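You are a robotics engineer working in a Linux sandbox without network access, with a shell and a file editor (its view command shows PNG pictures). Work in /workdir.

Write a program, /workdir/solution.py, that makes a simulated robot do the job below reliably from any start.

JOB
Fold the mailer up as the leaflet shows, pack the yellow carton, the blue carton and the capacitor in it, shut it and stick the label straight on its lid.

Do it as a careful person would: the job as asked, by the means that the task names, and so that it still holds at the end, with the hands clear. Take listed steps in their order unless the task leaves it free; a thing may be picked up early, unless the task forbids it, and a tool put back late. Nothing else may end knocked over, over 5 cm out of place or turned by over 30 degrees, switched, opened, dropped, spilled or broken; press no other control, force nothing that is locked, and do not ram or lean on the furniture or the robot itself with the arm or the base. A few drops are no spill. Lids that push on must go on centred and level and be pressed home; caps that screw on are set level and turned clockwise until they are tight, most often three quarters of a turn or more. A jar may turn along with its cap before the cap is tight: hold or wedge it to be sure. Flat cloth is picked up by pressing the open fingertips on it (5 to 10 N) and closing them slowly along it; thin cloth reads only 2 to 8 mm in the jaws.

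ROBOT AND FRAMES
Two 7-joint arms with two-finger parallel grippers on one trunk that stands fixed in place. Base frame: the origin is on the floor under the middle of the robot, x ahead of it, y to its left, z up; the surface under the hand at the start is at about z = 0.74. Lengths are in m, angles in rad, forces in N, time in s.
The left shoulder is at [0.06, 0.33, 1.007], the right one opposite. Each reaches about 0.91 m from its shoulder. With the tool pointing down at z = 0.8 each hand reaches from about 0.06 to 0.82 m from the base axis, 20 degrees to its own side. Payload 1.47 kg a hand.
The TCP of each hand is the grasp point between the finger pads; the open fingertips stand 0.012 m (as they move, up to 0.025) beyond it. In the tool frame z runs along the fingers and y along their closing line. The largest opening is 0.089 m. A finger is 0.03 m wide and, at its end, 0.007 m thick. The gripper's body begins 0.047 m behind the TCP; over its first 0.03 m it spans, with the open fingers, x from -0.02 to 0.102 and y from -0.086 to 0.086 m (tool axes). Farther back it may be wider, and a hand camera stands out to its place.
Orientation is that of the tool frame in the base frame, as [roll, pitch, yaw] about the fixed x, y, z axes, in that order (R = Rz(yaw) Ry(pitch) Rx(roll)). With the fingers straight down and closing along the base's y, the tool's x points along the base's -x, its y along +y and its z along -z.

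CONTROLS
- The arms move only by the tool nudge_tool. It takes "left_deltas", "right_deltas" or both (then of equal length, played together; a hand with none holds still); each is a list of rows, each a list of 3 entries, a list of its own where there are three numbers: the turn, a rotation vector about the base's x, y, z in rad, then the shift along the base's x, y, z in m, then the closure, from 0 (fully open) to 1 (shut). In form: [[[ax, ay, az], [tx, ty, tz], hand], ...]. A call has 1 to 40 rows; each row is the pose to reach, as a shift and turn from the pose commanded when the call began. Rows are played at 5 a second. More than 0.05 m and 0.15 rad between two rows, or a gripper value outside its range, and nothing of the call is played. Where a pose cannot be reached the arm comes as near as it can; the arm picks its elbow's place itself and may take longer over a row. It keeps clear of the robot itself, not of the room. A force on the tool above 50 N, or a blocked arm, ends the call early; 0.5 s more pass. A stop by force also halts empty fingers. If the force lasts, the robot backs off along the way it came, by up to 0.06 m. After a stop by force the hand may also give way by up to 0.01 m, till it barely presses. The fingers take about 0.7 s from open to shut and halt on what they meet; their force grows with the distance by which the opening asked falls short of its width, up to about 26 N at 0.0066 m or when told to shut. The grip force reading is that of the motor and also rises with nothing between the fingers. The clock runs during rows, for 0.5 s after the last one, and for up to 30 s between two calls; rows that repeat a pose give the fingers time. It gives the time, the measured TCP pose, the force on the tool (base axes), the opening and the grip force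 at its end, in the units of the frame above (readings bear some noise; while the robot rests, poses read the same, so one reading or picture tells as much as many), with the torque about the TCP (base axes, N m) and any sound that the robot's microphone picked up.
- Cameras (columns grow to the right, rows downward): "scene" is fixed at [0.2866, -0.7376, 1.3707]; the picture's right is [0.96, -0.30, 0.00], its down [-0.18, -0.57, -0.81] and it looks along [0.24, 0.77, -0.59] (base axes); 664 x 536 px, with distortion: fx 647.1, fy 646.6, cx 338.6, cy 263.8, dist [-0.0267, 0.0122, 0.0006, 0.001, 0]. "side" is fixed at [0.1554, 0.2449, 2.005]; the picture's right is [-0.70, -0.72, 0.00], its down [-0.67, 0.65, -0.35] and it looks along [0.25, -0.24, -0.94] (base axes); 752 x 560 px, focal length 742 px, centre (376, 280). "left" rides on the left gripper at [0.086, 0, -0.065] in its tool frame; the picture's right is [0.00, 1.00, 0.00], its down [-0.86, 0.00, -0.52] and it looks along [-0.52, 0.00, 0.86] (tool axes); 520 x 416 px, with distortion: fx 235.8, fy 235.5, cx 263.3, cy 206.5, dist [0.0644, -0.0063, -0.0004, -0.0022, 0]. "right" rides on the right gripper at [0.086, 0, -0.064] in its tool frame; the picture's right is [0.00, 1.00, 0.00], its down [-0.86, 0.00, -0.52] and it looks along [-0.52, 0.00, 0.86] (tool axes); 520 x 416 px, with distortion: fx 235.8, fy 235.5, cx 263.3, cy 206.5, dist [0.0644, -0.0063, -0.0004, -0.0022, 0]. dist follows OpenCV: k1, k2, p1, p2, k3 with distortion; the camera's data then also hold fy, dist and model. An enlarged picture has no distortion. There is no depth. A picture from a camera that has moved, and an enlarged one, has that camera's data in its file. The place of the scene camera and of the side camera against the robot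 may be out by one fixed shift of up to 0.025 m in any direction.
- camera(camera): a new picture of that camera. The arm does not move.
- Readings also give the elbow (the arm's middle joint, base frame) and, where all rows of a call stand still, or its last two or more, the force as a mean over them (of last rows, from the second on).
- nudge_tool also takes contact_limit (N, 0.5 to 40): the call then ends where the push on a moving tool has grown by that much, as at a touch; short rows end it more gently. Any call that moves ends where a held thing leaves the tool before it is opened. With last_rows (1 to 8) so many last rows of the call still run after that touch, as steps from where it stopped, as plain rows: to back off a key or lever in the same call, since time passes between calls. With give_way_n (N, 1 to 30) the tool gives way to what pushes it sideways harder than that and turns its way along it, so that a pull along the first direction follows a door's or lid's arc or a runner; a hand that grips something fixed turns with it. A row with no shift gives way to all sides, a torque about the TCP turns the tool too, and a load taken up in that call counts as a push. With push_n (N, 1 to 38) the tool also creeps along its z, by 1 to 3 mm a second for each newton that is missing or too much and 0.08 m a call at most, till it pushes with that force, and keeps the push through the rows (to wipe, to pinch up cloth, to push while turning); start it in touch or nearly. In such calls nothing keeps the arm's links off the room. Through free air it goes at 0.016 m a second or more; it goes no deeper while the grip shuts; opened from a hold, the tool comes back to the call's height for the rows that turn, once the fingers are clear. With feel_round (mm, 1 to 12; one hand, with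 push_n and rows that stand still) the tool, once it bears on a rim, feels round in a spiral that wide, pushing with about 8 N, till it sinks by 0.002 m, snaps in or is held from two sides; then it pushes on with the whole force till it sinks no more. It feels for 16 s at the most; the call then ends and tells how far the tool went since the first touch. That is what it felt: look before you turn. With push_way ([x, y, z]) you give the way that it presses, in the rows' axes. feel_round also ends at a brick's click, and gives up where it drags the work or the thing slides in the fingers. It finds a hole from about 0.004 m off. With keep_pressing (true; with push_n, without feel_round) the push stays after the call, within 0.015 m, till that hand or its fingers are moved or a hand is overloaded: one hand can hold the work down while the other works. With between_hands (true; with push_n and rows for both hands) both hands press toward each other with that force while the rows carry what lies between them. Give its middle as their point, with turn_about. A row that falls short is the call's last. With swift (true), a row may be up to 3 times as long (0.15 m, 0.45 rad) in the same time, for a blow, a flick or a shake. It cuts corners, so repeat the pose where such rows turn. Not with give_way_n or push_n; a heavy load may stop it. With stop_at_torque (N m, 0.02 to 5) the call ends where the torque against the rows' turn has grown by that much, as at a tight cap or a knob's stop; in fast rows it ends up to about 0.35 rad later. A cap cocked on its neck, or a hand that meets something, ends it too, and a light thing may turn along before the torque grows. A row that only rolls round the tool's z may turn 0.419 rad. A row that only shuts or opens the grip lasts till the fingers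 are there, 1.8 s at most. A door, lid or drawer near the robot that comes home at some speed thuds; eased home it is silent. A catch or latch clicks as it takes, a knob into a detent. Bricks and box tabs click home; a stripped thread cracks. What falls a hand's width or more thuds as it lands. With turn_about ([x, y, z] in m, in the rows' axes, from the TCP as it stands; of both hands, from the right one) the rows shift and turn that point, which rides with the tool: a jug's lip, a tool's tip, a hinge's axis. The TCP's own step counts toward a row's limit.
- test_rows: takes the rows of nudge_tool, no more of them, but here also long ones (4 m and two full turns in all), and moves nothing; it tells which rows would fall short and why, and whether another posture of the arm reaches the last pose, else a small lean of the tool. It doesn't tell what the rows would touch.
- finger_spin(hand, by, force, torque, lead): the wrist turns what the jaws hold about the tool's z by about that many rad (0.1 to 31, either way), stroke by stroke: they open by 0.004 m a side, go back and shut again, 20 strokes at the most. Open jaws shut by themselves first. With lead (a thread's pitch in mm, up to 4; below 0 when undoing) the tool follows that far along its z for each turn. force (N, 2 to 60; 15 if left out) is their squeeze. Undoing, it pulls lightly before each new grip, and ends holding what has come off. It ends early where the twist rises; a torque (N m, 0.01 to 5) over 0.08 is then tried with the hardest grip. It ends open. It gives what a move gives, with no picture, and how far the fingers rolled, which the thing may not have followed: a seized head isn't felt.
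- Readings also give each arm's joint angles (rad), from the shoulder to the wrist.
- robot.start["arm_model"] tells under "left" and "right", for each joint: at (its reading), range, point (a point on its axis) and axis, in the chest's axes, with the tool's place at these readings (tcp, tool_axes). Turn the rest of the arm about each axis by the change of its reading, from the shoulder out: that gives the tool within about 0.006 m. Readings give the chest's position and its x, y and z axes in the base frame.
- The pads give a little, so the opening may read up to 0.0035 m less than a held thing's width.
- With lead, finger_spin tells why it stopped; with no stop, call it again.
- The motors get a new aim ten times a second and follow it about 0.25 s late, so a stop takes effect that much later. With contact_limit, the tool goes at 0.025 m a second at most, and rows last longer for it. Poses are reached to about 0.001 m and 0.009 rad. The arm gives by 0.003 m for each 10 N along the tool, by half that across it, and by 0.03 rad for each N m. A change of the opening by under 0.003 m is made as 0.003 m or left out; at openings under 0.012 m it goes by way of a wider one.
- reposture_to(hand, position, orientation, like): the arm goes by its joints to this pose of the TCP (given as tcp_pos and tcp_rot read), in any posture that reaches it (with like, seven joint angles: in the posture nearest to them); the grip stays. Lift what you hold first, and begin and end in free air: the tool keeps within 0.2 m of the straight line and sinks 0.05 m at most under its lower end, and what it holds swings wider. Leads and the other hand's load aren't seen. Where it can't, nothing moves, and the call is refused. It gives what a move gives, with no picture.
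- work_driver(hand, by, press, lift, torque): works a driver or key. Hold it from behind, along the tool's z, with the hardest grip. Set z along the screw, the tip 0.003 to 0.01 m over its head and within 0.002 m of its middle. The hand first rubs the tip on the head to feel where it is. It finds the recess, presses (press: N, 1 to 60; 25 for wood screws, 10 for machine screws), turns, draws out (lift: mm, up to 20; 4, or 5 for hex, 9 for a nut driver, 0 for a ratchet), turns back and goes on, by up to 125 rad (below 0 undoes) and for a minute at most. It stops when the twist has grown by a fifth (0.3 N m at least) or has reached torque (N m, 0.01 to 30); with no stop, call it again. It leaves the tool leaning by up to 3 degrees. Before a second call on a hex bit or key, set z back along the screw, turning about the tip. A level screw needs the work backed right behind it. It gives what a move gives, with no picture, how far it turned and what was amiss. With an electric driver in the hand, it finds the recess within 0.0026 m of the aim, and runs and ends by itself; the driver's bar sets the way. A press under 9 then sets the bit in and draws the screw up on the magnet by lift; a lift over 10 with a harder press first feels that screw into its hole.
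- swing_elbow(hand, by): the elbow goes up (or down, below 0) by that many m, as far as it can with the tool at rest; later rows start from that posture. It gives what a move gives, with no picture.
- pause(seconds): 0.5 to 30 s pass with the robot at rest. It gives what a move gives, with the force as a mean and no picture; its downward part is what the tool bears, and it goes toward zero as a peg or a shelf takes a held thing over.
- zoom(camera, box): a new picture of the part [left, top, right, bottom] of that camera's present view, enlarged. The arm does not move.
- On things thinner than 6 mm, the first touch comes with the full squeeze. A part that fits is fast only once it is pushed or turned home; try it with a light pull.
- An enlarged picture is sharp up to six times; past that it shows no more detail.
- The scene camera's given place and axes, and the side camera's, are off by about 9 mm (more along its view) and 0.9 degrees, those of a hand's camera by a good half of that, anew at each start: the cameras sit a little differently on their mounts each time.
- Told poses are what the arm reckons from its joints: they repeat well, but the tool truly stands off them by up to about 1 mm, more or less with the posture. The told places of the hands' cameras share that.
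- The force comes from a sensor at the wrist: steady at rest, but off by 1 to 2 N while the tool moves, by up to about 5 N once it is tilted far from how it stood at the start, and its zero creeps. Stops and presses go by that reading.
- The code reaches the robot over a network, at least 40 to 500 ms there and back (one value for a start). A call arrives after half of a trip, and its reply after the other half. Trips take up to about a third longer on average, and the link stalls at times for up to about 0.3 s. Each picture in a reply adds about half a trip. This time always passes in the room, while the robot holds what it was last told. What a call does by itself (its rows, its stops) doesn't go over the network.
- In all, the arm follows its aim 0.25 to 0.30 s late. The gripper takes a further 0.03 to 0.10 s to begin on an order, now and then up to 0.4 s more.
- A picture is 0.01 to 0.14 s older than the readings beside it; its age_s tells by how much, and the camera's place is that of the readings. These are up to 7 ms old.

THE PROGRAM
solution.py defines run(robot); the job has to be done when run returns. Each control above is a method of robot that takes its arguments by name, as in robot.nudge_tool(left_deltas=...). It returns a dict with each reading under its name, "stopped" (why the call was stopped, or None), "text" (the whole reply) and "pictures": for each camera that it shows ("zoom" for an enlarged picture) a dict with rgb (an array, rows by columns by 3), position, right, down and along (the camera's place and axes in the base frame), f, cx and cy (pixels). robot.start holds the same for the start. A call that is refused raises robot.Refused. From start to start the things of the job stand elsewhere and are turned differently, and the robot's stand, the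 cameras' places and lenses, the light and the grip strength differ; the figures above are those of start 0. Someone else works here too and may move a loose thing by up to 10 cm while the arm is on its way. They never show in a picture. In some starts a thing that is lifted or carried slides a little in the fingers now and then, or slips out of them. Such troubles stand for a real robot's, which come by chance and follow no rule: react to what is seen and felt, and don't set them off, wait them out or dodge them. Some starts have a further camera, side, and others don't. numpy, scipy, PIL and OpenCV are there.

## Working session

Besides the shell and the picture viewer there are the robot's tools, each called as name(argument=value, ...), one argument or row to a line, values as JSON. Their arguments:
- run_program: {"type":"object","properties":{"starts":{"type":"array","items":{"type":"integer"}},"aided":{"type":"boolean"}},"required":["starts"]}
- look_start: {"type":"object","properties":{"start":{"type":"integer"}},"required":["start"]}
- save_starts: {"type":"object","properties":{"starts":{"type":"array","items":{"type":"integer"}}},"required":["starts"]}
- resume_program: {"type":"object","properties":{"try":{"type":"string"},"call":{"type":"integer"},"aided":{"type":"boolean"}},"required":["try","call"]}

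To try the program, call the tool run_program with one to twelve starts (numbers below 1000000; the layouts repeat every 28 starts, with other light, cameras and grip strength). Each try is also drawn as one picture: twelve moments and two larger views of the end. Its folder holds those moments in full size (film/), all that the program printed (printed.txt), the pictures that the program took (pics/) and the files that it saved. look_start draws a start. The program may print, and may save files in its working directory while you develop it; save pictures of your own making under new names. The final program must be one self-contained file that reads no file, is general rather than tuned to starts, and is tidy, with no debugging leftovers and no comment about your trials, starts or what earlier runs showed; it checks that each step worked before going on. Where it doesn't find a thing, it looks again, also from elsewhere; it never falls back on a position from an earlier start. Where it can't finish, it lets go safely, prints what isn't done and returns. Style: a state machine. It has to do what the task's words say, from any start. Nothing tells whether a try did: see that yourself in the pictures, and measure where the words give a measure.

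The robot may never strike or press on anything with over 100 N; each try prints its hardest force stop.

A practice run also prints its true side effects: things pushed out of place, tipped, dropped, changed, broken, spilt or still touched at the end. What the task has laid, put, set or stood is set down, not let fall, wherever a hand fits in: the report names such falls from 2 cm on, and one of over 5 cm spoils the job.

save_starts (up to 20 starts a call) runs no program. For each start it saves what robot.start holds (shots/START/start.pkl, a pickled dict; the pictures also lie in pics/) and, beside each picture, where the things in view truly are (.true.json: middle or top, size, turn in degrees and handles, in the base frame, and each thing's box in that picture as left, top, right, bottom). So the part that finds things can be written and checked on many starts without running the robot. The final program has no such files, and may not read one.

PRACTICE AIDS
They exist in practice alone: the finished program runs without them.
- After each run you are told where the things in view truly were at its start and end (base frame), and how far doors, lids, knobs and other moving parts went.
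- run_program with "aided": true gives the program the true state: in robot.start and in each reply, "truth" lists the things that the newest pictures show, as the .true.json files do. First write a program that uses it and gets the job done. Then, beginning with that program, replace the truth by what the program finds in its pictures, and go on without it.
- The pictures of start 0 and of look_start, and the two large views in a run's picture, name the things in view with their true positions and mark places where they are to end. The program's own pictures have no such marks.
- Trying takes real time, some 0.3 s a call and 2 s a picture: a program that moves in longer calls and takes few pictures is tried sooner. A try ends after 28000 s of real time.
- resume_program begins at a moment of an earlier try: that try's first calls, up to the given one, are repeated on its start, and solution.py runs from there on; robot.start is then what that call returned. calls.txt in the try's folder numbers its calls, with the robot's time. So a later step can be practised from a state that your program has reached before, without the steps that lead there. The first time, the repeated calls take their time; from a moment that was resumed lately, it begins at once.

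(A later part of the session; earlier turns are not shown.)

```bash
cd /workdir; ls runs | tail -15; wc -l dev/*.py; grep -a '^!!\|== end' runs/073*/log.txt | cut -c1-220
```

```text
071_start8
071_start9
072_start18
073_start28
073_start41
073_start44
073_start45
073_start47
073_start48
073_start50
073_start51
073_start52
073_start53
073_start54
073_start55
    13 dev/build.py
    20 dev/clear.py
    89 dev/dbg.py
   474 dev/exp_back.py
   422 dev/exp_ears.py
   556 dev/exp_label.py
   558 dev/exp_lid.py
   418 dev/exp_walls.py
   166 dev/folds.py
   147 dev/harness.py
   788 dev/job.py
    17 dev/joints.py
    37 dev/kin.py
    33 dev/lib0.py
   108 dev/lib1.py
    32 dev/margins.py
   111 dev/model.py
    14 dev/mont.py
   296 dev/motion.py
    22 dev/offline.py
    26 dev/ops.py
     7 dev/pics.py
     6 dev/places.py
   214 dev/plan.py
    25 dev/regress.py
    31 dev/show.py
   187 dev/steps.py
    18 dev/vis.py
   373 dev/vision.py
  5208 total
runs/073_start28/log.txt:!! The mailer is folded, packed, shut and labelled.
runs/073_start28/log.txt:== end call 435 t958 real1629
runs/073_start41/log.txt:!! The mailer is folded, packed, shut and labelled.
runs/073_start41/log.txt:== end call 408 t1036 real1641
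runs/073_start44/log.txt:!! The mailer is folded, packed, shut and labelled.
runs/073_start44/log.txt:== end call 433 t961 real1690
runs/073_start45/log.txt:!! align: stopped in row 5 (left hand): the held thing left the tool; the commanded pose is now the measured one
runs/073_start45/log.txt:!! align: stopped in row 13 (left hand): the held thing left the tool; the commanded pose is now the measured one
runs/073_start45/log.txt:!! The mailer is folded, packed, shut and labelled.
runs/073_start45/log.txt:== end call 483 t1133 real1812
runs/073_start47/log.txt:!! The mailer is folded, packed, shut and labelled.
runs/073_start47/log.txt:== end call 413 t1056 real1749
runs/073_start48/log.txt:!! yellow: the yellow carton is not between the fingers
runs/073_start48/log.txt:!! capacitor: stopped in row 15 (left hand): the held thing left the tool; the commanded pose is now the measured one
runs/073_start48/log.txt:!! capacitor: right hand out of reach, approached as far as the arm can: row 1 (row 1: the arm would meet the other arm; short by 0.022 m and 0.017 rad)
runs/073_start48/log.txt:!! capacitor: right hand out of reach, approached as far as the arm can: row 1 (row 1: the arm would meet the other arm; short by 0.021 m and 0.017 rad)
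runs/073_start48/log.txt:!! capacitor: right hand out of reach, approached as far as the arm can: row 1 (row 1: the arm would meet the other arm; short by 0.021 m and 0.035 rad)
runs/073_start48/log.txt:== end call 464 t928 real1444
runs/073_start50/log.txt:!! The mailer is folded, packed, shut and labelled.
runs/073_start50/log.txt:== end call 423 t1071 real1714
runs/073_start51/log.txt:!! align: the blue carton is not between the fingers
runs/073_start51/log.txt:!! The mailer is folded, packed, shut and labelled.
runs/073_start51/log.txt:== end call 469 t1032 real1738
runs/073_start52/log.txt:!! The mailer is folded, packed, shut and labelled.
runs/073_start52/log.txt:== end call 431 t947 real1551
runs/073_start53/log.txt:!! The mailer is folded, packed, shut and labelled.
runs/073_start53/log.txt:== end call 433 t995 real1608
runs/073_start54/log.txt:!! yellow: the yellow carton has to be taken anew
runs/073_start54/log.txt:!! The mailer is folded, packed, shut and labelled.
runs/073_start54/log.txt:== end call 465 t1029 real1661
runs/073_start55/log.txt:!! left side: the side has not stayed up
runs/073_start55/log.txt:!! smooth: the lid has come open
runs/073_start55/log.txt:!! The label sticks 16 mm and 15 degrees off its place.
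runs/073_start55/log.txt:!! The mailer is folded, packed, shut and labelled.
runs/073_start55/log.txt:== end call 525 t1154 real1844
```

```bash
cd /workdir; cat dev/motion.py
```

```text
import re

import cv2
import numpy as np
from scipy.spatial.transform import Rotation

# Lengths are in mm and angles in degrees; metres and radians appear only at the robot's interface.
HANDS = ('left', 'right')
SIDES = {'left': -1, 'right': 1}
OTHER = {'left': 'right', 'right': 'left'}
TABLE_Z = 740.0
FULL_GAP = 89.0
UP = np.array([0.0, 0.0, 1.0])
LEFT_TOOL, TOUCHED = 'left the tool', 'as much as was asked'


def sin(a):
    return np.sin(np.radians(a))


def cos(a):
    return np.cos(np.radians(a))


def wrap(a):
    return (a + 180.0) % 360.0 - 180.0


def unit(v):
    v = np.asarray(v, float)
    return v / np.linalg.norm(v)


def turn(vector):
    """Rotation matrix of a rotation vector in degrees."""
    return cv2.Rodrigues(np.radians(np.asarray(vector, float)))[0]


def yaw_matrix(a):
    return np.array([[cos(a), -sin(a), 0.0], [sin(a), cos(a), 0.0], [0.0, 0.0, 1.0]])


def tip_reach(gap):
    """How far the fingertips stand beyond the TCP at this opening."""
    return np.sqrt(55.0 ** 2 - (gap / 2 - 9.0) ** 2) - 29.9


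def spin_and_lean(axes, near):
    """Splits a hand's orientation into its lean and the spin that lies closest to `near`."""
    back = -axes[:, 2]
    lean = back[:2] / max(np.hypot(*back[:2]), 1e-9) * np.degrees(np.arccos(np.clip(back[2], -1, 1)))
    level = turn([lean[1], -lean[0], 0]) @ axes
    return near + wrap(np.degrees(np.arctan2(level[1, 0], level[0, 0])) - near), lean


class Pose:
    """A hand's pose: where its working point is, how it is turned and how far it is open.

    spin is the bearing of the hand's camera and is not wrapped, so that it also tells which way
    round the wrist has to roll. lean is the tilt of the hand's body, as a horizontal vector.
    point is the working point in tool axes, from the middle between the fingertips.
    """

    def __init__(self, at, spin, lean=(0, 0), gap=0.0, point=(0, 0, 0)):
        self.at = np.array(at, float)
        self.spin = float(spin)
        self.lean = np.array(lean, float)
        self.gap = float(gap)
        self.point = np.array(point, float)

    @property
    def axes(self):
        return turn([-self.lean[1], self.lean[0], 0]) @ yaw_matrix(self.spin) @ np.diag([1.0, -1.0, -1.0])

    @property
    def tcp(self):
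        return self.at - self.axes @ (self.point + UP * tip_reach(self.gap))

    def but(self, **changes):
        return Pose(**{**vars(self), **changes})

    def moved(self, shift):
        return self.but(at=self.at + shift)

    def about(self, point):
        """The same pose, described by another working point."""
        return self.but(at=self.at + self.axes @ (np.asarray(point) - self.point), point=point)

    def turned(self, vector, centre):
        """The pose swung by a rotation vector round a point."""
        spin, lean = spin_and_lean(turn(vector) @ self.axes, self.spin)
        return self.but(at=centre + turn(vector) @ (self.at - centre), spin=spin, lean=lean)

    def toward(self, other, share):
        return Pose(**{k: v + (getattr(other, k) - v) * share for k, v in vars(self).items()})


class Frame:
    """A frame that lies on the table."""

    def __init__(self, x, y, yaw, z=TABLE_Z):
        self.origin = np.array([x, y, z], float)
        self.yaw = wrap(float(yaw))
        self.axes = yaw_matrix(yaw)

    def world(self, p):
        return self.origin + np.asarray(p, float) @ self.axes.T

    def local(self, p):
        return (np.asarray(p, float) - self.origin) @ self.axes

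    def pose(self, at, spin, lean=(0, 0), gap=0.0, point=(0, 0, 0)):
        return Pose(self.world(at), spin + self.yaw, self.axes[:2, :2] @ lean, gap, point)


class Setback(Exception):
    """A step has not gone as it should. `redo` names an earlier state to go back to."""

    def __init__(self, reason, redo=None):
        super().__init__(reason)
        self.redo = redo


class OutOfReach(Setback):
    """An arm does not get to a pose from the posture that it is in."""


def check(condition, complaint, redo=None):
    if not condition:
        raise Setback(complaint, redo)


def shoulder(hand):
    return np.array([60.0, -330.0 * SIDES[hand], 1007.0])


def heading(hand, point):
    way = point - shoulder(hand)
    return np.degrees(np.arctan2(way[..., 1], way[..., 0]))


def overreach(hand, tip, pointing):
    """By how much a fingertip's place and direction lie beyond what the arm reaches with ease."""
    wrist = tip - 271 * pointing - shoulder(hand)
    along = (wrist * pointing).sum(-1)
    across = np.sqrt(np.maximum((wrist ** 2).sum(-1) - along ** 2, 0))
    return np.maximum(np.hypot(along, across - 76) - 622, 0)


def within_reach(hand, pose):
    """The pose, drawn toward the shoulder if the arm would be stretched there."""
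    tip = pose.about((0, 0, 0)).at
    inward = unit((shoulder(hand) - tip) * [1, 1, 0])
    return pose.moved(inward * 1.3 * overreach(hand, tip - 15 * inward, pose.axes[:, 2]))


def easy_spin(hand, spin, at, limit=150.0):
    """The spin nearest to this one that keeps the wrist's roll away from its stops."""
    middle = heading(hand, at)
    return float(np.clip(spin, middle - limit, middle + limit))


class Arms:
    """Moves the two hands through lists of poses and keeps the latest readings."""

    def __init__(self, robot):
        self.robot = robot
        self.reply = robot.start
        self.aim, self.bearing, self.clicks = {}, {}, 0
        for hand in HANDS:
            self.aim[hand] = self.measured(hand)

    def gap(self, hand):
        return 1000 * self.reply[hand + '_finger_gap']

    def force(self, hand):
        return np.array(self.reply.get(hand + '_mean force', self.reply[hand + '_force']))

    def measured(self, hand):
        axes = Rotation.from_euler('xyz', self.reply[hand + '_tcp_rot']).as_matrix()
        tcp = 1000 * np.array(self.reply[hand + '_tcp_pos'])
        near = heading(hand, tcp) - SIDES[hand] * np.degrees(self.reply[hand + '_joint angles'][6])
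        gap = np.clip(self.gap(hand), 0, FULL_GAP)
        return Pose(tcp + axes[:, 2] * tip_reach(gap), *spin_and_lean(axes, near), gap)

    def resync(self, hand):
        """Take the measured pose as the commanded one, keeping the opening that was asked for."""
        old, now = self.aim[hand], self.measured(hand)
        tip = now.tcp + now.axes[:, 2] * tip_reach(old.gap)
        self.aim[hand] = now.but(at=tip, gap=old.gap).about(old.point)

    def awkward(self, hand, elbow):
        """Whether the shoulder has wound itself up, or the elbow is not on the side that is wanted."""
        swing, raised, twist = np.degrees(self.reply[hand + '_joint angles'][:3])
        return max(abs(swing - 20), abs(twist)) > 105 or elbow != 0 and elbow * sin(raised) * sin(twist) < 0.3

    def reposture(self, hand, pose, elbow=0):
        """Go to a pose with the elbow up (0), out to the side (1) or in toward the chest (-1)."""
        way, s = heading(hand, pose.at), SIDES[hand]
        like = [s * way + 70 * elbow, -15 - 25 * abs(elbow), -55 * elbow, 124, -32 * elbow, 77, s * (way - pose.spin) + 28 * elbow]
        try:
            self.reply = self.robot.reposture_to(hand=hand, position=(pose.tcp / 1000).tolist(), like=np.radians(like).tolist(),
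                                                 orientation=Rotation.from_matrix(pose.axes).as_euler('xyz').tolist())
        except self.robot.Refused:
            return
        self.resync(hand)
        check(not self.reply['stopped'], self.reply['stopped'])

    def rows(self, paths, step, swing):
        here = {hand: self.aim[hand] for hand in paths}
        rows = {hand: [] for hand in paths}
        for k in range(max(map(len, paths.values()))):
            goal = {hand: path[min(k, len(path) - 1)] for hand, path in paths.items()}
            count = 1
            for hand, b in goal.items():
                a = here[hand] = here[hand].about(b.point)
                angle = abs(b.spin - a.spin) + np.linalg.norm(b.lean - a.lean)
                way = np.linalg.norm(b.at - a.at) + np.radians(angle) * np.linalg.norm(b.tcp - b.at)
                only_rolls = np.linalg.norm(b.tcp - a.tcp) + np.linalg.norm(b.lean - a.lean) < 1e-3
                count = max(count, abs(b.spin - a.spin) / 23 if only_rolls else max(way / step, angle / swing))
            count = int(np.ceil(count - 1e-6))
            for hand, b in goal.items():
                rows[hand] += [here[hand].toward(b, (i + 1) / count) for i in range(count)]
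            here = goal
        return rows

    def deltas(self, hand, poses):
        start = self.aim[hand]
        return [[Rotation.from_matrix(p.axes @ start.axes.T).as_rotvec().tolist(),
                 ((p.tcp - start.tcp) / 1000).tolist(), float(np.clip(1 - p.gap / FULL_GAP, 0, 1))] for p in poses]

    def attempt(self, paths, step=36.0, swing=8.0, dwell=1, **options):
        """Play a list of poses for each hand named. Gives the reason of a stop and the rows that are left."""
        rows = self.rows(paths, step, swing)
        count = max(map(len, rows.values()))
        for k in range(0, count + dwell, 40):
            part = {hand: (r + r[-1:] * dwell)[k:k + 40] for hand, r in rows.items()}
            self.reply = self.robot.nudge_tool(**{h + '_deltas': self.deltas(h, r) for h, r in part.items()}, **options)
            self.aim.update({hand: r[-1] for hand, r in part.items()})
            self.clicks += self.reply['text'].count('click')
            stop = self.reply['stopped'] or ' '.join(re.findall(r'.*short by.*', self.reply['text']))
            if stop:
                row = re.search(r'row (\d+)', stop)
                done = min(k + (int(row.group(1)) if row else 1), count) - 1
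                self.aim.update({hand: r[done] for hand, r in rows.items()})
                for hand in HANDS:
                    if hand + ' hand' in stop or self.reply['stopped'] and (hand in paths or LEFT_TOOL not in stop):
                        self.resync(hand)
                return stop, {hand: r[done + (not self.reply['stopped']):] for hand, r in rows.items()}
        return None, {}

    def move(self, paths, carrying=False, leeway=6.0, **options):
        """Move each hand named to a pose or through a list of poses. Tells whether a touch has ended the move.

        Any other stop is a setback, but for card that slips off an empty hand, or a row that is short by under `leeway`.
        """
        paths = {hand: path if isinstance(path, list) else [path] for hand, path in paths.items()}
        for _ in range(16):
            if not paths:
                return False
            stop, paths = self.attempt(paths, **options)
            if not stop or TOUCHED in stop:
                return bool(stop)
            if self.reply['stopped'] and (carrying or LEFT_TOOL not in stop):
                self.bearing.clear()
                break
            if any(max(1000 * float(way), 60 * float(angle)) > leeway
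                   for way, angle in re.findall(r'short by ([\d.]+) m and ([\d.]+) rad', stop)):
                break
            if not all(paths.values()):
                return False
        raise Setback(stop) if self.reply['stopped'] else OutOfReach(stop)

    def misses(self, hand, poses):
        """How many steps of a path the arm would fall short of, from the posture that it is in."""
        rows = self.rows({hand: poses}, 900, 100)[hand]
        rows = [rows[k] for k in np.unique(np.linspace(0, len(rows) - 1, 40).round().astype(int))]
        text = self.robot.test_rows(**{hand + '_deltas': self.deltas(hand, rows)})['text']
        return sum(len(numbers.split(',')) for numbers in re.findall(r'fall short: row ([\d, ]+)', text))

    def bear(self, hand, force):
        """Press straight down and keep pressing. The shift makes up for the arm's sideways give."""
        shift = unit((shoulder(hand) - self.aim[hand].at) * [1, 1, 0]) * 0.3 * force
        self.move({hand: self.aim[hand].moved(shift)}, step=1.2, dwell=6,
                  push_n=force, push_way=[0, 0, -1], keep_pressing=True)
        self.bearing[hand] = shift, force

    def ease(self, hand):
        """Take the pressure off without dragging what lies under the hand."""
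        if hand in self.bearing:
            shift, force = self.bearing.pop(hand)
            self.move({hand: self.aim[hand].moved(UP * 0.65 * force - shift)}, step=6)
            self.resync(hand)

    def wait(self, seconds):
        self.reply = self.robot.pause(seconds=seconds)
```

```bash
cd /workdir; sed -n 1,400p dev/job.py
```

```text
# ---------------------------------------------------------------- the job
FLOOR = Frame(0, 0, 0)
# Each state: what it achieves, the method that does it, and that method's arguments.
STATES = {
    'survey': ('find the things on the table', 'survey'),
    'align': ('lay the blank out in front of the robot', 'align'),
    'crease': ('raise the front and the back wall off the table', 'start_creases'),
    'lid': ('raise the lid off the table', 'raise_lid'),
    'back': ('fold the back wall up', 'fold_back'),
    'front': ('fold the front wall up', 'fold_front'),
    'right ears': ('fold the right ears in', 'fold_ears', 'right'),
    'left ears': ('fold the left ears in', 'fold_ears', 'left'),
    'left side': ('raise the left side', 'raise_side', 'left'),
    'left lock': ('roll the left side wall in', 'roll_side', 'left'),
    'right side': ('raise the right side', 'raise_side', 'right'),
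    'right lock': ('roll the right side wall in', 'roll_side', 'right'),
    'yellow': ('pack the yellow carton', 'pack', 'yellow carton', -47.5),
    'blue': ('pack the blue carton', 'pack', 'blue carton', 45.0),
    'capacitor': ('pack the capacitor', 'pack', 'capacitor', -2.0),
    'contents': ('see that all three things lie in the mailer', 'check_contents'),
    'right wing': ('fold the right wing in', 'fold_wing', 'right'),
    'left wing': ('fold the left wing in', 'fold_wing', 'left'),
    'tuck': ('fold the tuck flap in', 'fold_tuck'),
    'shut': ('shut the lid', 'shut_lid'),
    'peel': ('take the label off its feeder', 'peel_label'),
    'stick': ('stick the label straight on the lid', 'stick_label'),
    'smooth': ('press the label down', 'smooth_label')}
TRIES = 6
# How far from the mailer's middle the items may reach without meeting a wing or the tuck flap.
ROOM_INSIDE = 71.0, 46.0


class Job:
    def __init__(self, robot):
        self.robot = robot
        self.arms = Arms(robot)
        self.eyes = Eyes(robot, self.arms)
        self.place = Frame(470, 0, -90)
        self.mailer = self.table = self.label = self.hold = None
        self.items, self.working, self.unsure = {}, (), False

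    def run(self, state='survey'):
        order, failures = list(STATES), dict.fromkeys(STATES, 0)
        while state:
            try:
                self.enter(state)
                state = dict(zip(order, order[1:])).get(state)
            except (Setback, self.robot.Refused) as trouble:
                print(f'{state}: {trouble}')
                failures[state] += 1
                self.withdraw()
                if failures[state] >= TRIES:
                    print('Not done:', '; '.join(STATES[name][0] for name in order[order.index(state):]))
                    return
                state = getattr(trouble, 'redo', None) or state
        print('The mailer is folded, packed, shut and labelled.')

    def enter(self, state):
        _, method, *arguments = STATES[state]
        if self.unsure and state != 'survey':
            self.look({name: self.mailer.angles[name] for name in self.working})
        self.working, self.unsure = (), False
        getattr(self, method)(*arguments)

    # ------------------------------------------------------------ getting about
    def resting(self, hand, spin, gap=0.0):
        at = self.place.world((SIDES[hand] * 230, -80, 260))
        return Pose(at, easy_spin(hand, spin, at), gap=gap)

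    def way_to(self, hand, path):
        """A path, reached by way of the hand's resting place, where the wrist rolls."""
        return [self.resting(hand, pose.spin, path[0].gap) for pose in (self.arms.aim[hand], path[0])] + path

    def loitering(self, busy):
        """Paths that take the other hands, if they are in free air, to their resting places."""
        return {hand: [self.resting(hand, now.spin)] for hand, now in self.arms.aim.items()
                if hand not in busy and now.at[2] > TABLE_Z + 200 and np.linalg.norm(now.at - self.resting(hand, now.spin).at) > 40}

    def set_elbow(self, hand, spin, elbow):
        self.rest(hand, *self.loitering([hand]))
        self.arms.reposture(hand, self.resting(hand, spin), elbow)

    def travel(self, paths, **options):
        """From free air along the given paths."""
        for hand, path in paths.items():
            if self.arms.awkward(hand, 0):
                self.set_elbow(hand, path[0].spin, 0)
        self.arms.move({**self.loitering(paths), **{hand: self.way_to(hand, path) for hand, path in paths.items()}}, **options)

    def approach(self, hand, path, work=(), elbow=0, **options):
        """From free air along a path, with the elbow placed so that the arm also gets through the poses of its work."""
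        arms, misses = self.arms, {}
        if SIDES[hand] * (path[-1].spin - heading(hand, path[-1].at)) > 122:
            elbow = 1
        arms.move(self.loitering([hand]))
        for side in dict.fromkeys((elbow, 0, 1, -1)):
            if misses or arms.awkward(hand, side):
                self.set_elbow(hand, path[0].spin, side)
            misses[side] = arms.misses(hand, self.way_to(hand, [*path, *work]))
            if not misses[side]:
                break
        if min(misses, key=misses.get) != side:
            self.set_elbow(hand, path[0].spin, min(misses, key=misses.get))
        arms.move({hand: self.way_to(hand, path)}, **options)

    def view_from(self, poses):
        self.travel({hand: [within_reach(hand, pose)] for hand, pose in poses.items()}, leeway=60)

    def rest(self, *hands):
        poses = {hand: self.resting(hand, self.arms.aim[hand].spin) for hand in hands}
        try:
            self.arms.move(poses)
        except OutOfReach:
            for hand, pose in poses.items():
                self.arms.reposture(hand, pose)

    def rise(self, hand):
        pose = self.arms.aim[hand]
        self.arms.move({hand: within_reach(hand, pose.moved(UP * max(TABLE_Z + 240 - pose.at[2], 0)))}, leeway=40)

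    def along(self, u, v, z):
        return self.mailer.frame.axes @ (u, v, z)

    def back_out(self, hand):
        """Let go of whatever is between the fingers, draw them out lengthwise and go up."""
        arms = self.arms
        arms.ease(hand)
        pose = arms.aim[hand]
        if arms.gap(hand) > pose.gap + 1.2:
            pose = pose.but(gap=min(arms.gap(hand) + (10 if arms.gap(hand) > 20 else 30), FULL_GAP))
            arms.move({hand: pose})
        if pose.at[2] < TABLE_Z + 230:
            try:
                arms.move({hand: pose.moved(-45 * pose.axes[:, 2])}, leeway=20)
            except OutOfReach:
                arms.move({hand: arms.aim[hand].moved(UP * 45).but(lean=(0, 0))}, leeway=20)
            self.rise(hand)
        self.rest(hand)

    def withdraw(self):
        """Take both hands away from the work after a setback, the holding one last."""
        for hand in sorted(HANDS, key=lambda h: bool(self.hold) and h == self.hold[0]):
            for _ in range(3):
                try:
                    self.back_out(hand)
                    break
                except (Setback, self.robot.Refused):
                    self.arms.resync(hand)
        self.hold, self.unsure = None, True

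    # ------------------------------------------------------------ holding the mailer
    def release(self):
        if self.hold:
            self.back_out(self.hold[0])
            self.hold = None

    def pin(self, hand, pose, force):
        self.approach(hand, [pose.moved(UP * z) for z in (110, 30, 14, 8, 4, 1.5)])
        self.arms.bear(hand, force)

    def hold_side_panel(self):
        if self.hold != ('right', 'panel'):
            self.release()
            self.hold = 'right', 'panel'
            self.pin('right', pin_pose(self.mailer, 165, 0, AWAY, (15, 0)), 26)

    def hold_rim(self):
        if self.hold != ('right', 'rim'):
            if self.astray():
                self.hold_wall('right', 'side')
            self.release()
            self.hold = 'right', 'rim'
            self.pin('right', rim_pose(self.mailer), 11)
            self.look()

    def astray(self):
        frame = self.mailer.frame
        return np.linalg.norm(frame.origin - self.place.origin) > 35 or abs(wrap(frame.yaw - self.place.yaw)) > 10

    def hold_wall(self, hand, wall):
        """Grip the front or a side wall, draw the mailer back to its place if it has strayed, and press it down."""
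        if self.hold == (hand, wall):
            return
        self.release()
        arms, self.hold = self.arms, (hand, wall)
        pose = wall_pose(self.mailer, hand, wall)
        above = pose.moved(-40 * pose.axes[:, 2])
        self.approach(hand, [within_reach(hand, above.moved(UP * 90)), above, pose])
        arms.move({hand: pose.but(gap=0)})
        check(abs(arms.gap(hand) - (10.5 if wall == 'side' else 3.5)) < 2.5, f'the fingers are not on the {wall} wall')
        if self.astray():
            self.mailer = Mailer(self.place, self.mailer.angles)
            arms.move({hand: wall_pose(self.mailer, hand, wall).but(gap=0)}, step=8, swing=3)
        arms.bear(hand, 12)
        self.assume({'front': 88})
        self.look(facing=wall == 'front')

    # ------------------------------------------------------------ looking
    def station(self, hand, target, distance, facing):
        s = SIDES[hand]
        tilt, spin = ((s * 8, -20), FACING[hand] - s * 28) if facing else ((s * 38, -12), OUTWARD[hand])
        return self.eyes.aimed(hand, target, self.place.axes[:2, :2] @ tilt, distance, spin + self.place.yaw)

    def look(self, expected=(), slack=4.0, facing=False):
        """Measure the mailer with the free hands' cameras. `expected` guesses at folds that have changed."""
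        expected = dict(expected)
        guess = self.mailer.folded(expected)
        hands = [hand for hand in HANDS if not self.hold or hand != self.hold[0]]
        for slack, give in ((slack, 3.0), (30.0, 15.0), (6.0, 8.0), (30.0, 15.0), (6.0, 8.0)):
            flat = guess.angles['back'] < 60
            target = guess.frame.world(MIDDLE if flat else (0, 15, 50))
            self.view_from({hand: self.station(hand, target, 400 if flat else 345, facing) for hand in hands})
            views = [self.eyes.shoot(hand, guess.solids(), 15 + 5 * slack) for hand in hands]
            creases = {**dict.fromkeys(guess.springy(), give), **dict.fromkeys(expected, 30.0)}
            seen, fit = fit_mailer(views, guess, slack, creases)
            if slack > 20:
                guess = Mailer(seen.frame, guess.angles)
            elif fit.support > 0.5:
                self.mailer = seen
                return seen.angles
        raise Setback('the mailer does not look as it should')

    def assume(self, angles):
        self.mailer = self.mailer.folded(angles)

    def overview(self, stations):
        views = []
        for x, y, z, lean in stations:
            self.arms.move({hand: FLOOR.pose((x, -s * y, z), s * 180, (lean, 0)) for hand, s in SIDES.items()})
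            views += [self.eyes.shoot(hand) for hand in HANDS]
        return views

    def look_at_label(self):
        for distance in (210, 340, 210):
            at = self.label.frame.origin
            spin = heading('right', at) - 60
            self.view_from({'right': self.eyes.aimed('right', at, (-8, -8), distance, spin, FULL_GAP)})
            views = [self.eyes.shoot('right', self.label.solids(), 0.45 * distance)]
            label, fit = fit_item(views, 'label', find_label(views)[1], 8)
            if fit.support > 0.6:
                moved, self.label = np.linalg.norm(label.frame.origin - at), label
                if distance == 210 and moved < 45:
                    return
        raise Setback('the label is not to be seen on its feeder')

    def survey(self):
        for hand, s in SIDES.items():
            self.arms.reposture(hand, FLOOR.pose((380, -s * 200, 350), s * 180, gap=FULL_GAP))
        views = []
        for stations in (((340, 200, 350, 6), (560, 200, 330, -10)), ((420, 330, 380, 0), (520, 110, 380, -8))):
            views += self.overview(stations)
            found = [find_blank(views), find_label(views)] + [find_item(views, name, IN_REACH) for name in ITEMS]
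            if min(score for score, _ in found) > 0.35:
                break
        else:
            raise Setback('not all the things of the job are to be seen')
        self.mailer, self.label, *items = (thing for _, thing in found)
        self.view_from({hand: self.eyes.aimed(hand, self.mailer.frame.world(MIDDLE), (-12, -36 * s), 440, -90 * s)
                        for hand, s in SIDES.items()})
        views += [self.eyes.shoot(hand, self.mailer.solids(), 50) for hand in HANDS]
        self.mailer, self.eyes.errors, fit = calibrate(views, self.mailer)
        check(fit.support > 0.75, 'the pictures of the blank disagree')
        for view in views:
            view.correct(self.eyes.errors[view.hand])
        self.items = {name: fit_item(views[:-2], name, item, 8)[0] for name, item in zip(ITEMS, items)}
        self.look_at_label()
        things = [self.mailer, *self.items.values()]
        nearest = min([self.mailer.frame.world(MIDDLE)[0]] + [item.frame.origin[0] for item in self.items.values()])
        clutter = find_clutter(views[:-2], [solid for thing in things for solid in thing.solids()])
        self.table = Table(find_table_edge(views[:-2], nearest - 15), clutter, self.label)
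        self.place = self.table.work_place(self.mailer, list(self.items.values()))

    def search(self, name, hand):
        """Look for an item from high up, at first round where it was, then all over the table."""
        at = self.items[name].frame.origin
        for target, radius in ((at, 190), (self.place.world((SIDES[hand] * 220, 100, 0)), 900)):
            views = []
            for tilt, spin in (((-18, 0), -130), ((-5, 22), 90)):
                self.view_from({hand: self.eyes.aimed(hand, target, np.multiply(tilt, (1, -SIDES[hand])), 370, -spin * SIDES[hand])})
                views.append(self.eyes.shoot(hand))
            score, item = find_item(views, name, IN_REACH & (np.linalg.norm(GRID - at[:2], axis=2) < radius))
            if score > 0.35:
                self.items[name] = fit_item(views, name, item, 8)[0]
                return
        raise Setback(f'the {name} is not to be seen')

    # ------------------------------------------------------------ moving items
    def others(self, name):
        return [item for other, item in self.items.items() if other != name]

    def tall_room(self):
        return distance_to(cells_of([s[:, :2] for s in self.mailer.solids() if s[:, 2].max() > TABLE_Z + 40], (0, 0, 0)))

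    def fetch(self, name, for_packing, shallow=False):
        """Take hold of an item. Gives the hand, and whether the item can go into the mailer like that."""
        hands = HANDS
        for _ in range(5):
            believed = self.items[name]
            grasps = {h: self.table.grasp(h, believed, self.others(name), self.tall_room(), for_packing) for h in hands}
            hand = min(grasps, key=lambda h: grasps[h][0])
            (_, pose, packable), hands = grasps[hand], [hand]
            near = pose.moved(-82 * pose.axes[:, 2])
            onward = [pose, pose.moved(UP * 27)] + (self.way_inside(hand, pose, 0, 10) if for_packing and packable else [])
            self.approach(hand, [within_reach(hand, near.moved(UP * 155)), near], onward, leeway=25)
            self.items[name], fit = fit_item([self.eyes.shoot(hand, believed.solids(), 45)], name, believed, 8)
            shift = (self.items[name].frame.origin - believed.frame.origin)[:2]
            swing = wrap(self.items[name].frame.yaw - believed.frame.yaw)
            if fit.support > 0.35 and np.linalg.norm(shift) < 14 and abs(swing) < 15:
                break
            self.rise(hand)
            if fit.support <= 0.35:
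                self.search(name, hand)
        else:
            raise Setback(f'the {name} is not where it is expected')
        width, pose = pose.gap - 16, pose.turned(UP * swing, pose.at).moved([*shift, 2.5 * shallow])
        self.arms.move({hand: pose.moved(UP * 32)}, step=18)
        check(not self.arms.move({hand: pose}, step=5, contact_limit=8), f'a finger has met something at the {name}')
        self.arms.move({hand: pose.but(gap=width - 7)})
        check(abs(self.arms.gap(hand) - width + 1) < 4, f'the {name} is not between the fingers')
        return hand, packable

    def put_down(self, name, hand, goal, way_in=()):
        """Carry the item low over the table, along `way_in` if there is one, and set it down. If stopped, put it back."""
        arms, item, start, width = self.arms, self.items[name], self.arms.aim[hand], self.arms.gap(hand)
        lifted = start.moved(UP * 27)
        way = [lifted, *self.table.carry_way(hand, lifted, [*way_in, goal][0], self.tall_room()), *way_in]
        try:
            arms.move({hand: way}, carrying=True, step=24)
            check(abs(arms.gap(hand) - width) < 4, f'the {name} has slipped')
            arms.move({hand: goal}, step=5, contact_limit=5)
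            check(arms.aim[hand].at[2] < goal.at[2] + 12, f'something is in the way of the {name}')
        except Setback:
            if abs(arms.gap(hand) - width) < 4:
                passed = np.argmin([np.linalg.norm(pose.at - arms.aim[hand].at) for pose in way])
                arms.move({hand: way[passed::-1]}, carrying=True, step=24)
                arms.move({hand: start}, step=5, contact_limit=5)
            raise
        finally:
            end = arms.aim[hand]
            self.items[name] = self.lying(name, *end.at[:2], item.frame.yaw + end.spin - start.spin)
        arms.move({hand: end.but(gap=width + 6)})
        arms.move({hand: arms.aim[hand].moved(UP * 32)}, step=12)

    def lying(self, name, x, y, yaw):
        on_card = lookup(cells_of([solid[:, :2] for solid in self.mailer.solids()], (0, 0, 0)), np.array([x, y]))
        return Item(Frame(x, y, yaw, TABLE_Z + CARD * on_card), ITEMS[name])

    def set_aside(self, name, hand, taken, near):
        pose = self.arms.aim[hand]
        spot = self.table.parking_place(hand, taken, self.others(name), near)
        down = pose.but(at=np.r_[spot[:2], TABLE_Z + pose.at[2] - self.items[name].frame.origin[2] + 0.5])
        self.put_down(name, hand, down)
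        self.rise(hand)

    def way_inside(self, hand, grasp, u, height):
        """Poses that take an item, held at this height, over a side wall and down to the mailer's floor."""
        s, lean = SIDES[hand], np.linalg.norm(grasp.lean)
        v = 0.7 * lean - 10
        return [self.mailer.frame.pose(np.add(at, UP * height), FACING[hand], (0, -lean), grasp.gap)
                for at in ((s * 175, v - 12, 27), (s * 150, v - 8, 80), (u, v, 80), (u, v, 68), (u, v, CARD + 0.5))]

    def put_in(self, name, u):
        """Carry an item over a side wall and set it down on the mailer's floor."""
        hand, packable = self.fetch(name, True, shallow=abs(u) < 23)
        s, frame, pose = SIDES[hand], self.mailer.frame, self.arms.aim[hand]
        if not packable:
            self.set_aside(name, hand, cells_of([rectangle(360, 260, 0, 30)], frame_values(frame)), frame.world((s * 250, 0, 0)))
            raise Setback(f'the {name} has to be taken anew')
        *way_in, goal = self.way_inside(hand, pose, u, pose.at[2] - self.items[name].frame.origin[2])
        self.put_down(name, hand, goal, way_in)
        return hand

    def reach_in(self, hand, path, **options):
        """Take the shut fingers into the mailer and along a path of points in its frame."""
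        poses = [self.mailer.frame.pose(at, FACING[hand], (0, -6 - max(at[1], 0))) for at in path]
        if self.arms.aim[hand].at[2] > TABLE_Z + 100:
            self.approach(hand, [poses[0].moved(self.along(0, -25, 180))], poses)
        self.arms.move({hand: poses[0].moved(UP * 28)}, step=15)
        check(not self.arms.move({hand: poses[0]}, step=5, contact_limit=6), 'there is no room for the fingers in the mailer')
        self.arms.move({hand: poses}, step=6, **options)
        self.arms.resync(hand)
        self.arms.move({hand: poses[-1].moved(UP * 30)}, step=15)

    def shift_item(self, name, hand, goal):
        """Push an item toward a side wall, which also squares it. Any other way, draw it by its top."""
        frame, item = self.mailer.frame, self.items[name]
        corners = frame.local(item.solids()[0])
        (u, v, _), way = corners.mean(0), np.sign(goal)
        if abs(goal) > 23 and way * (goal - u) > -2 and np.abs(corners[:, 1]).max() < ROOM_INSIDE[1]:
            start, end = u - way * (np.ptp(corners[:, 0]) / 2 + 14), goal - way * (min(item.size[:2]) / 2 + 6.5)
            self.reach_in(hand, [(a, np.clip(v - 2, -20, 6), 14) for a in (start, end, end - 5 * way)])
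        else:
            top, v, near = CARD + item.size[2] + 4, 0.0, np.clip(v, -20, 6) - v
            self.reach_in(hand, [(u, corners[:, 1].mean() + near, top)] * 6 + [(goal, near, top)], push_n=3, push_way=[0, 0, -1])
        self.items[name] = self.lying(name, *frame.world((goal, v, 0))[:2], item.frame.yaw)

    def look_inside(self, name, hand):
        """Measure an item that is believed to lie in the mailer. Gives its corners in the mailer's frame."""
```

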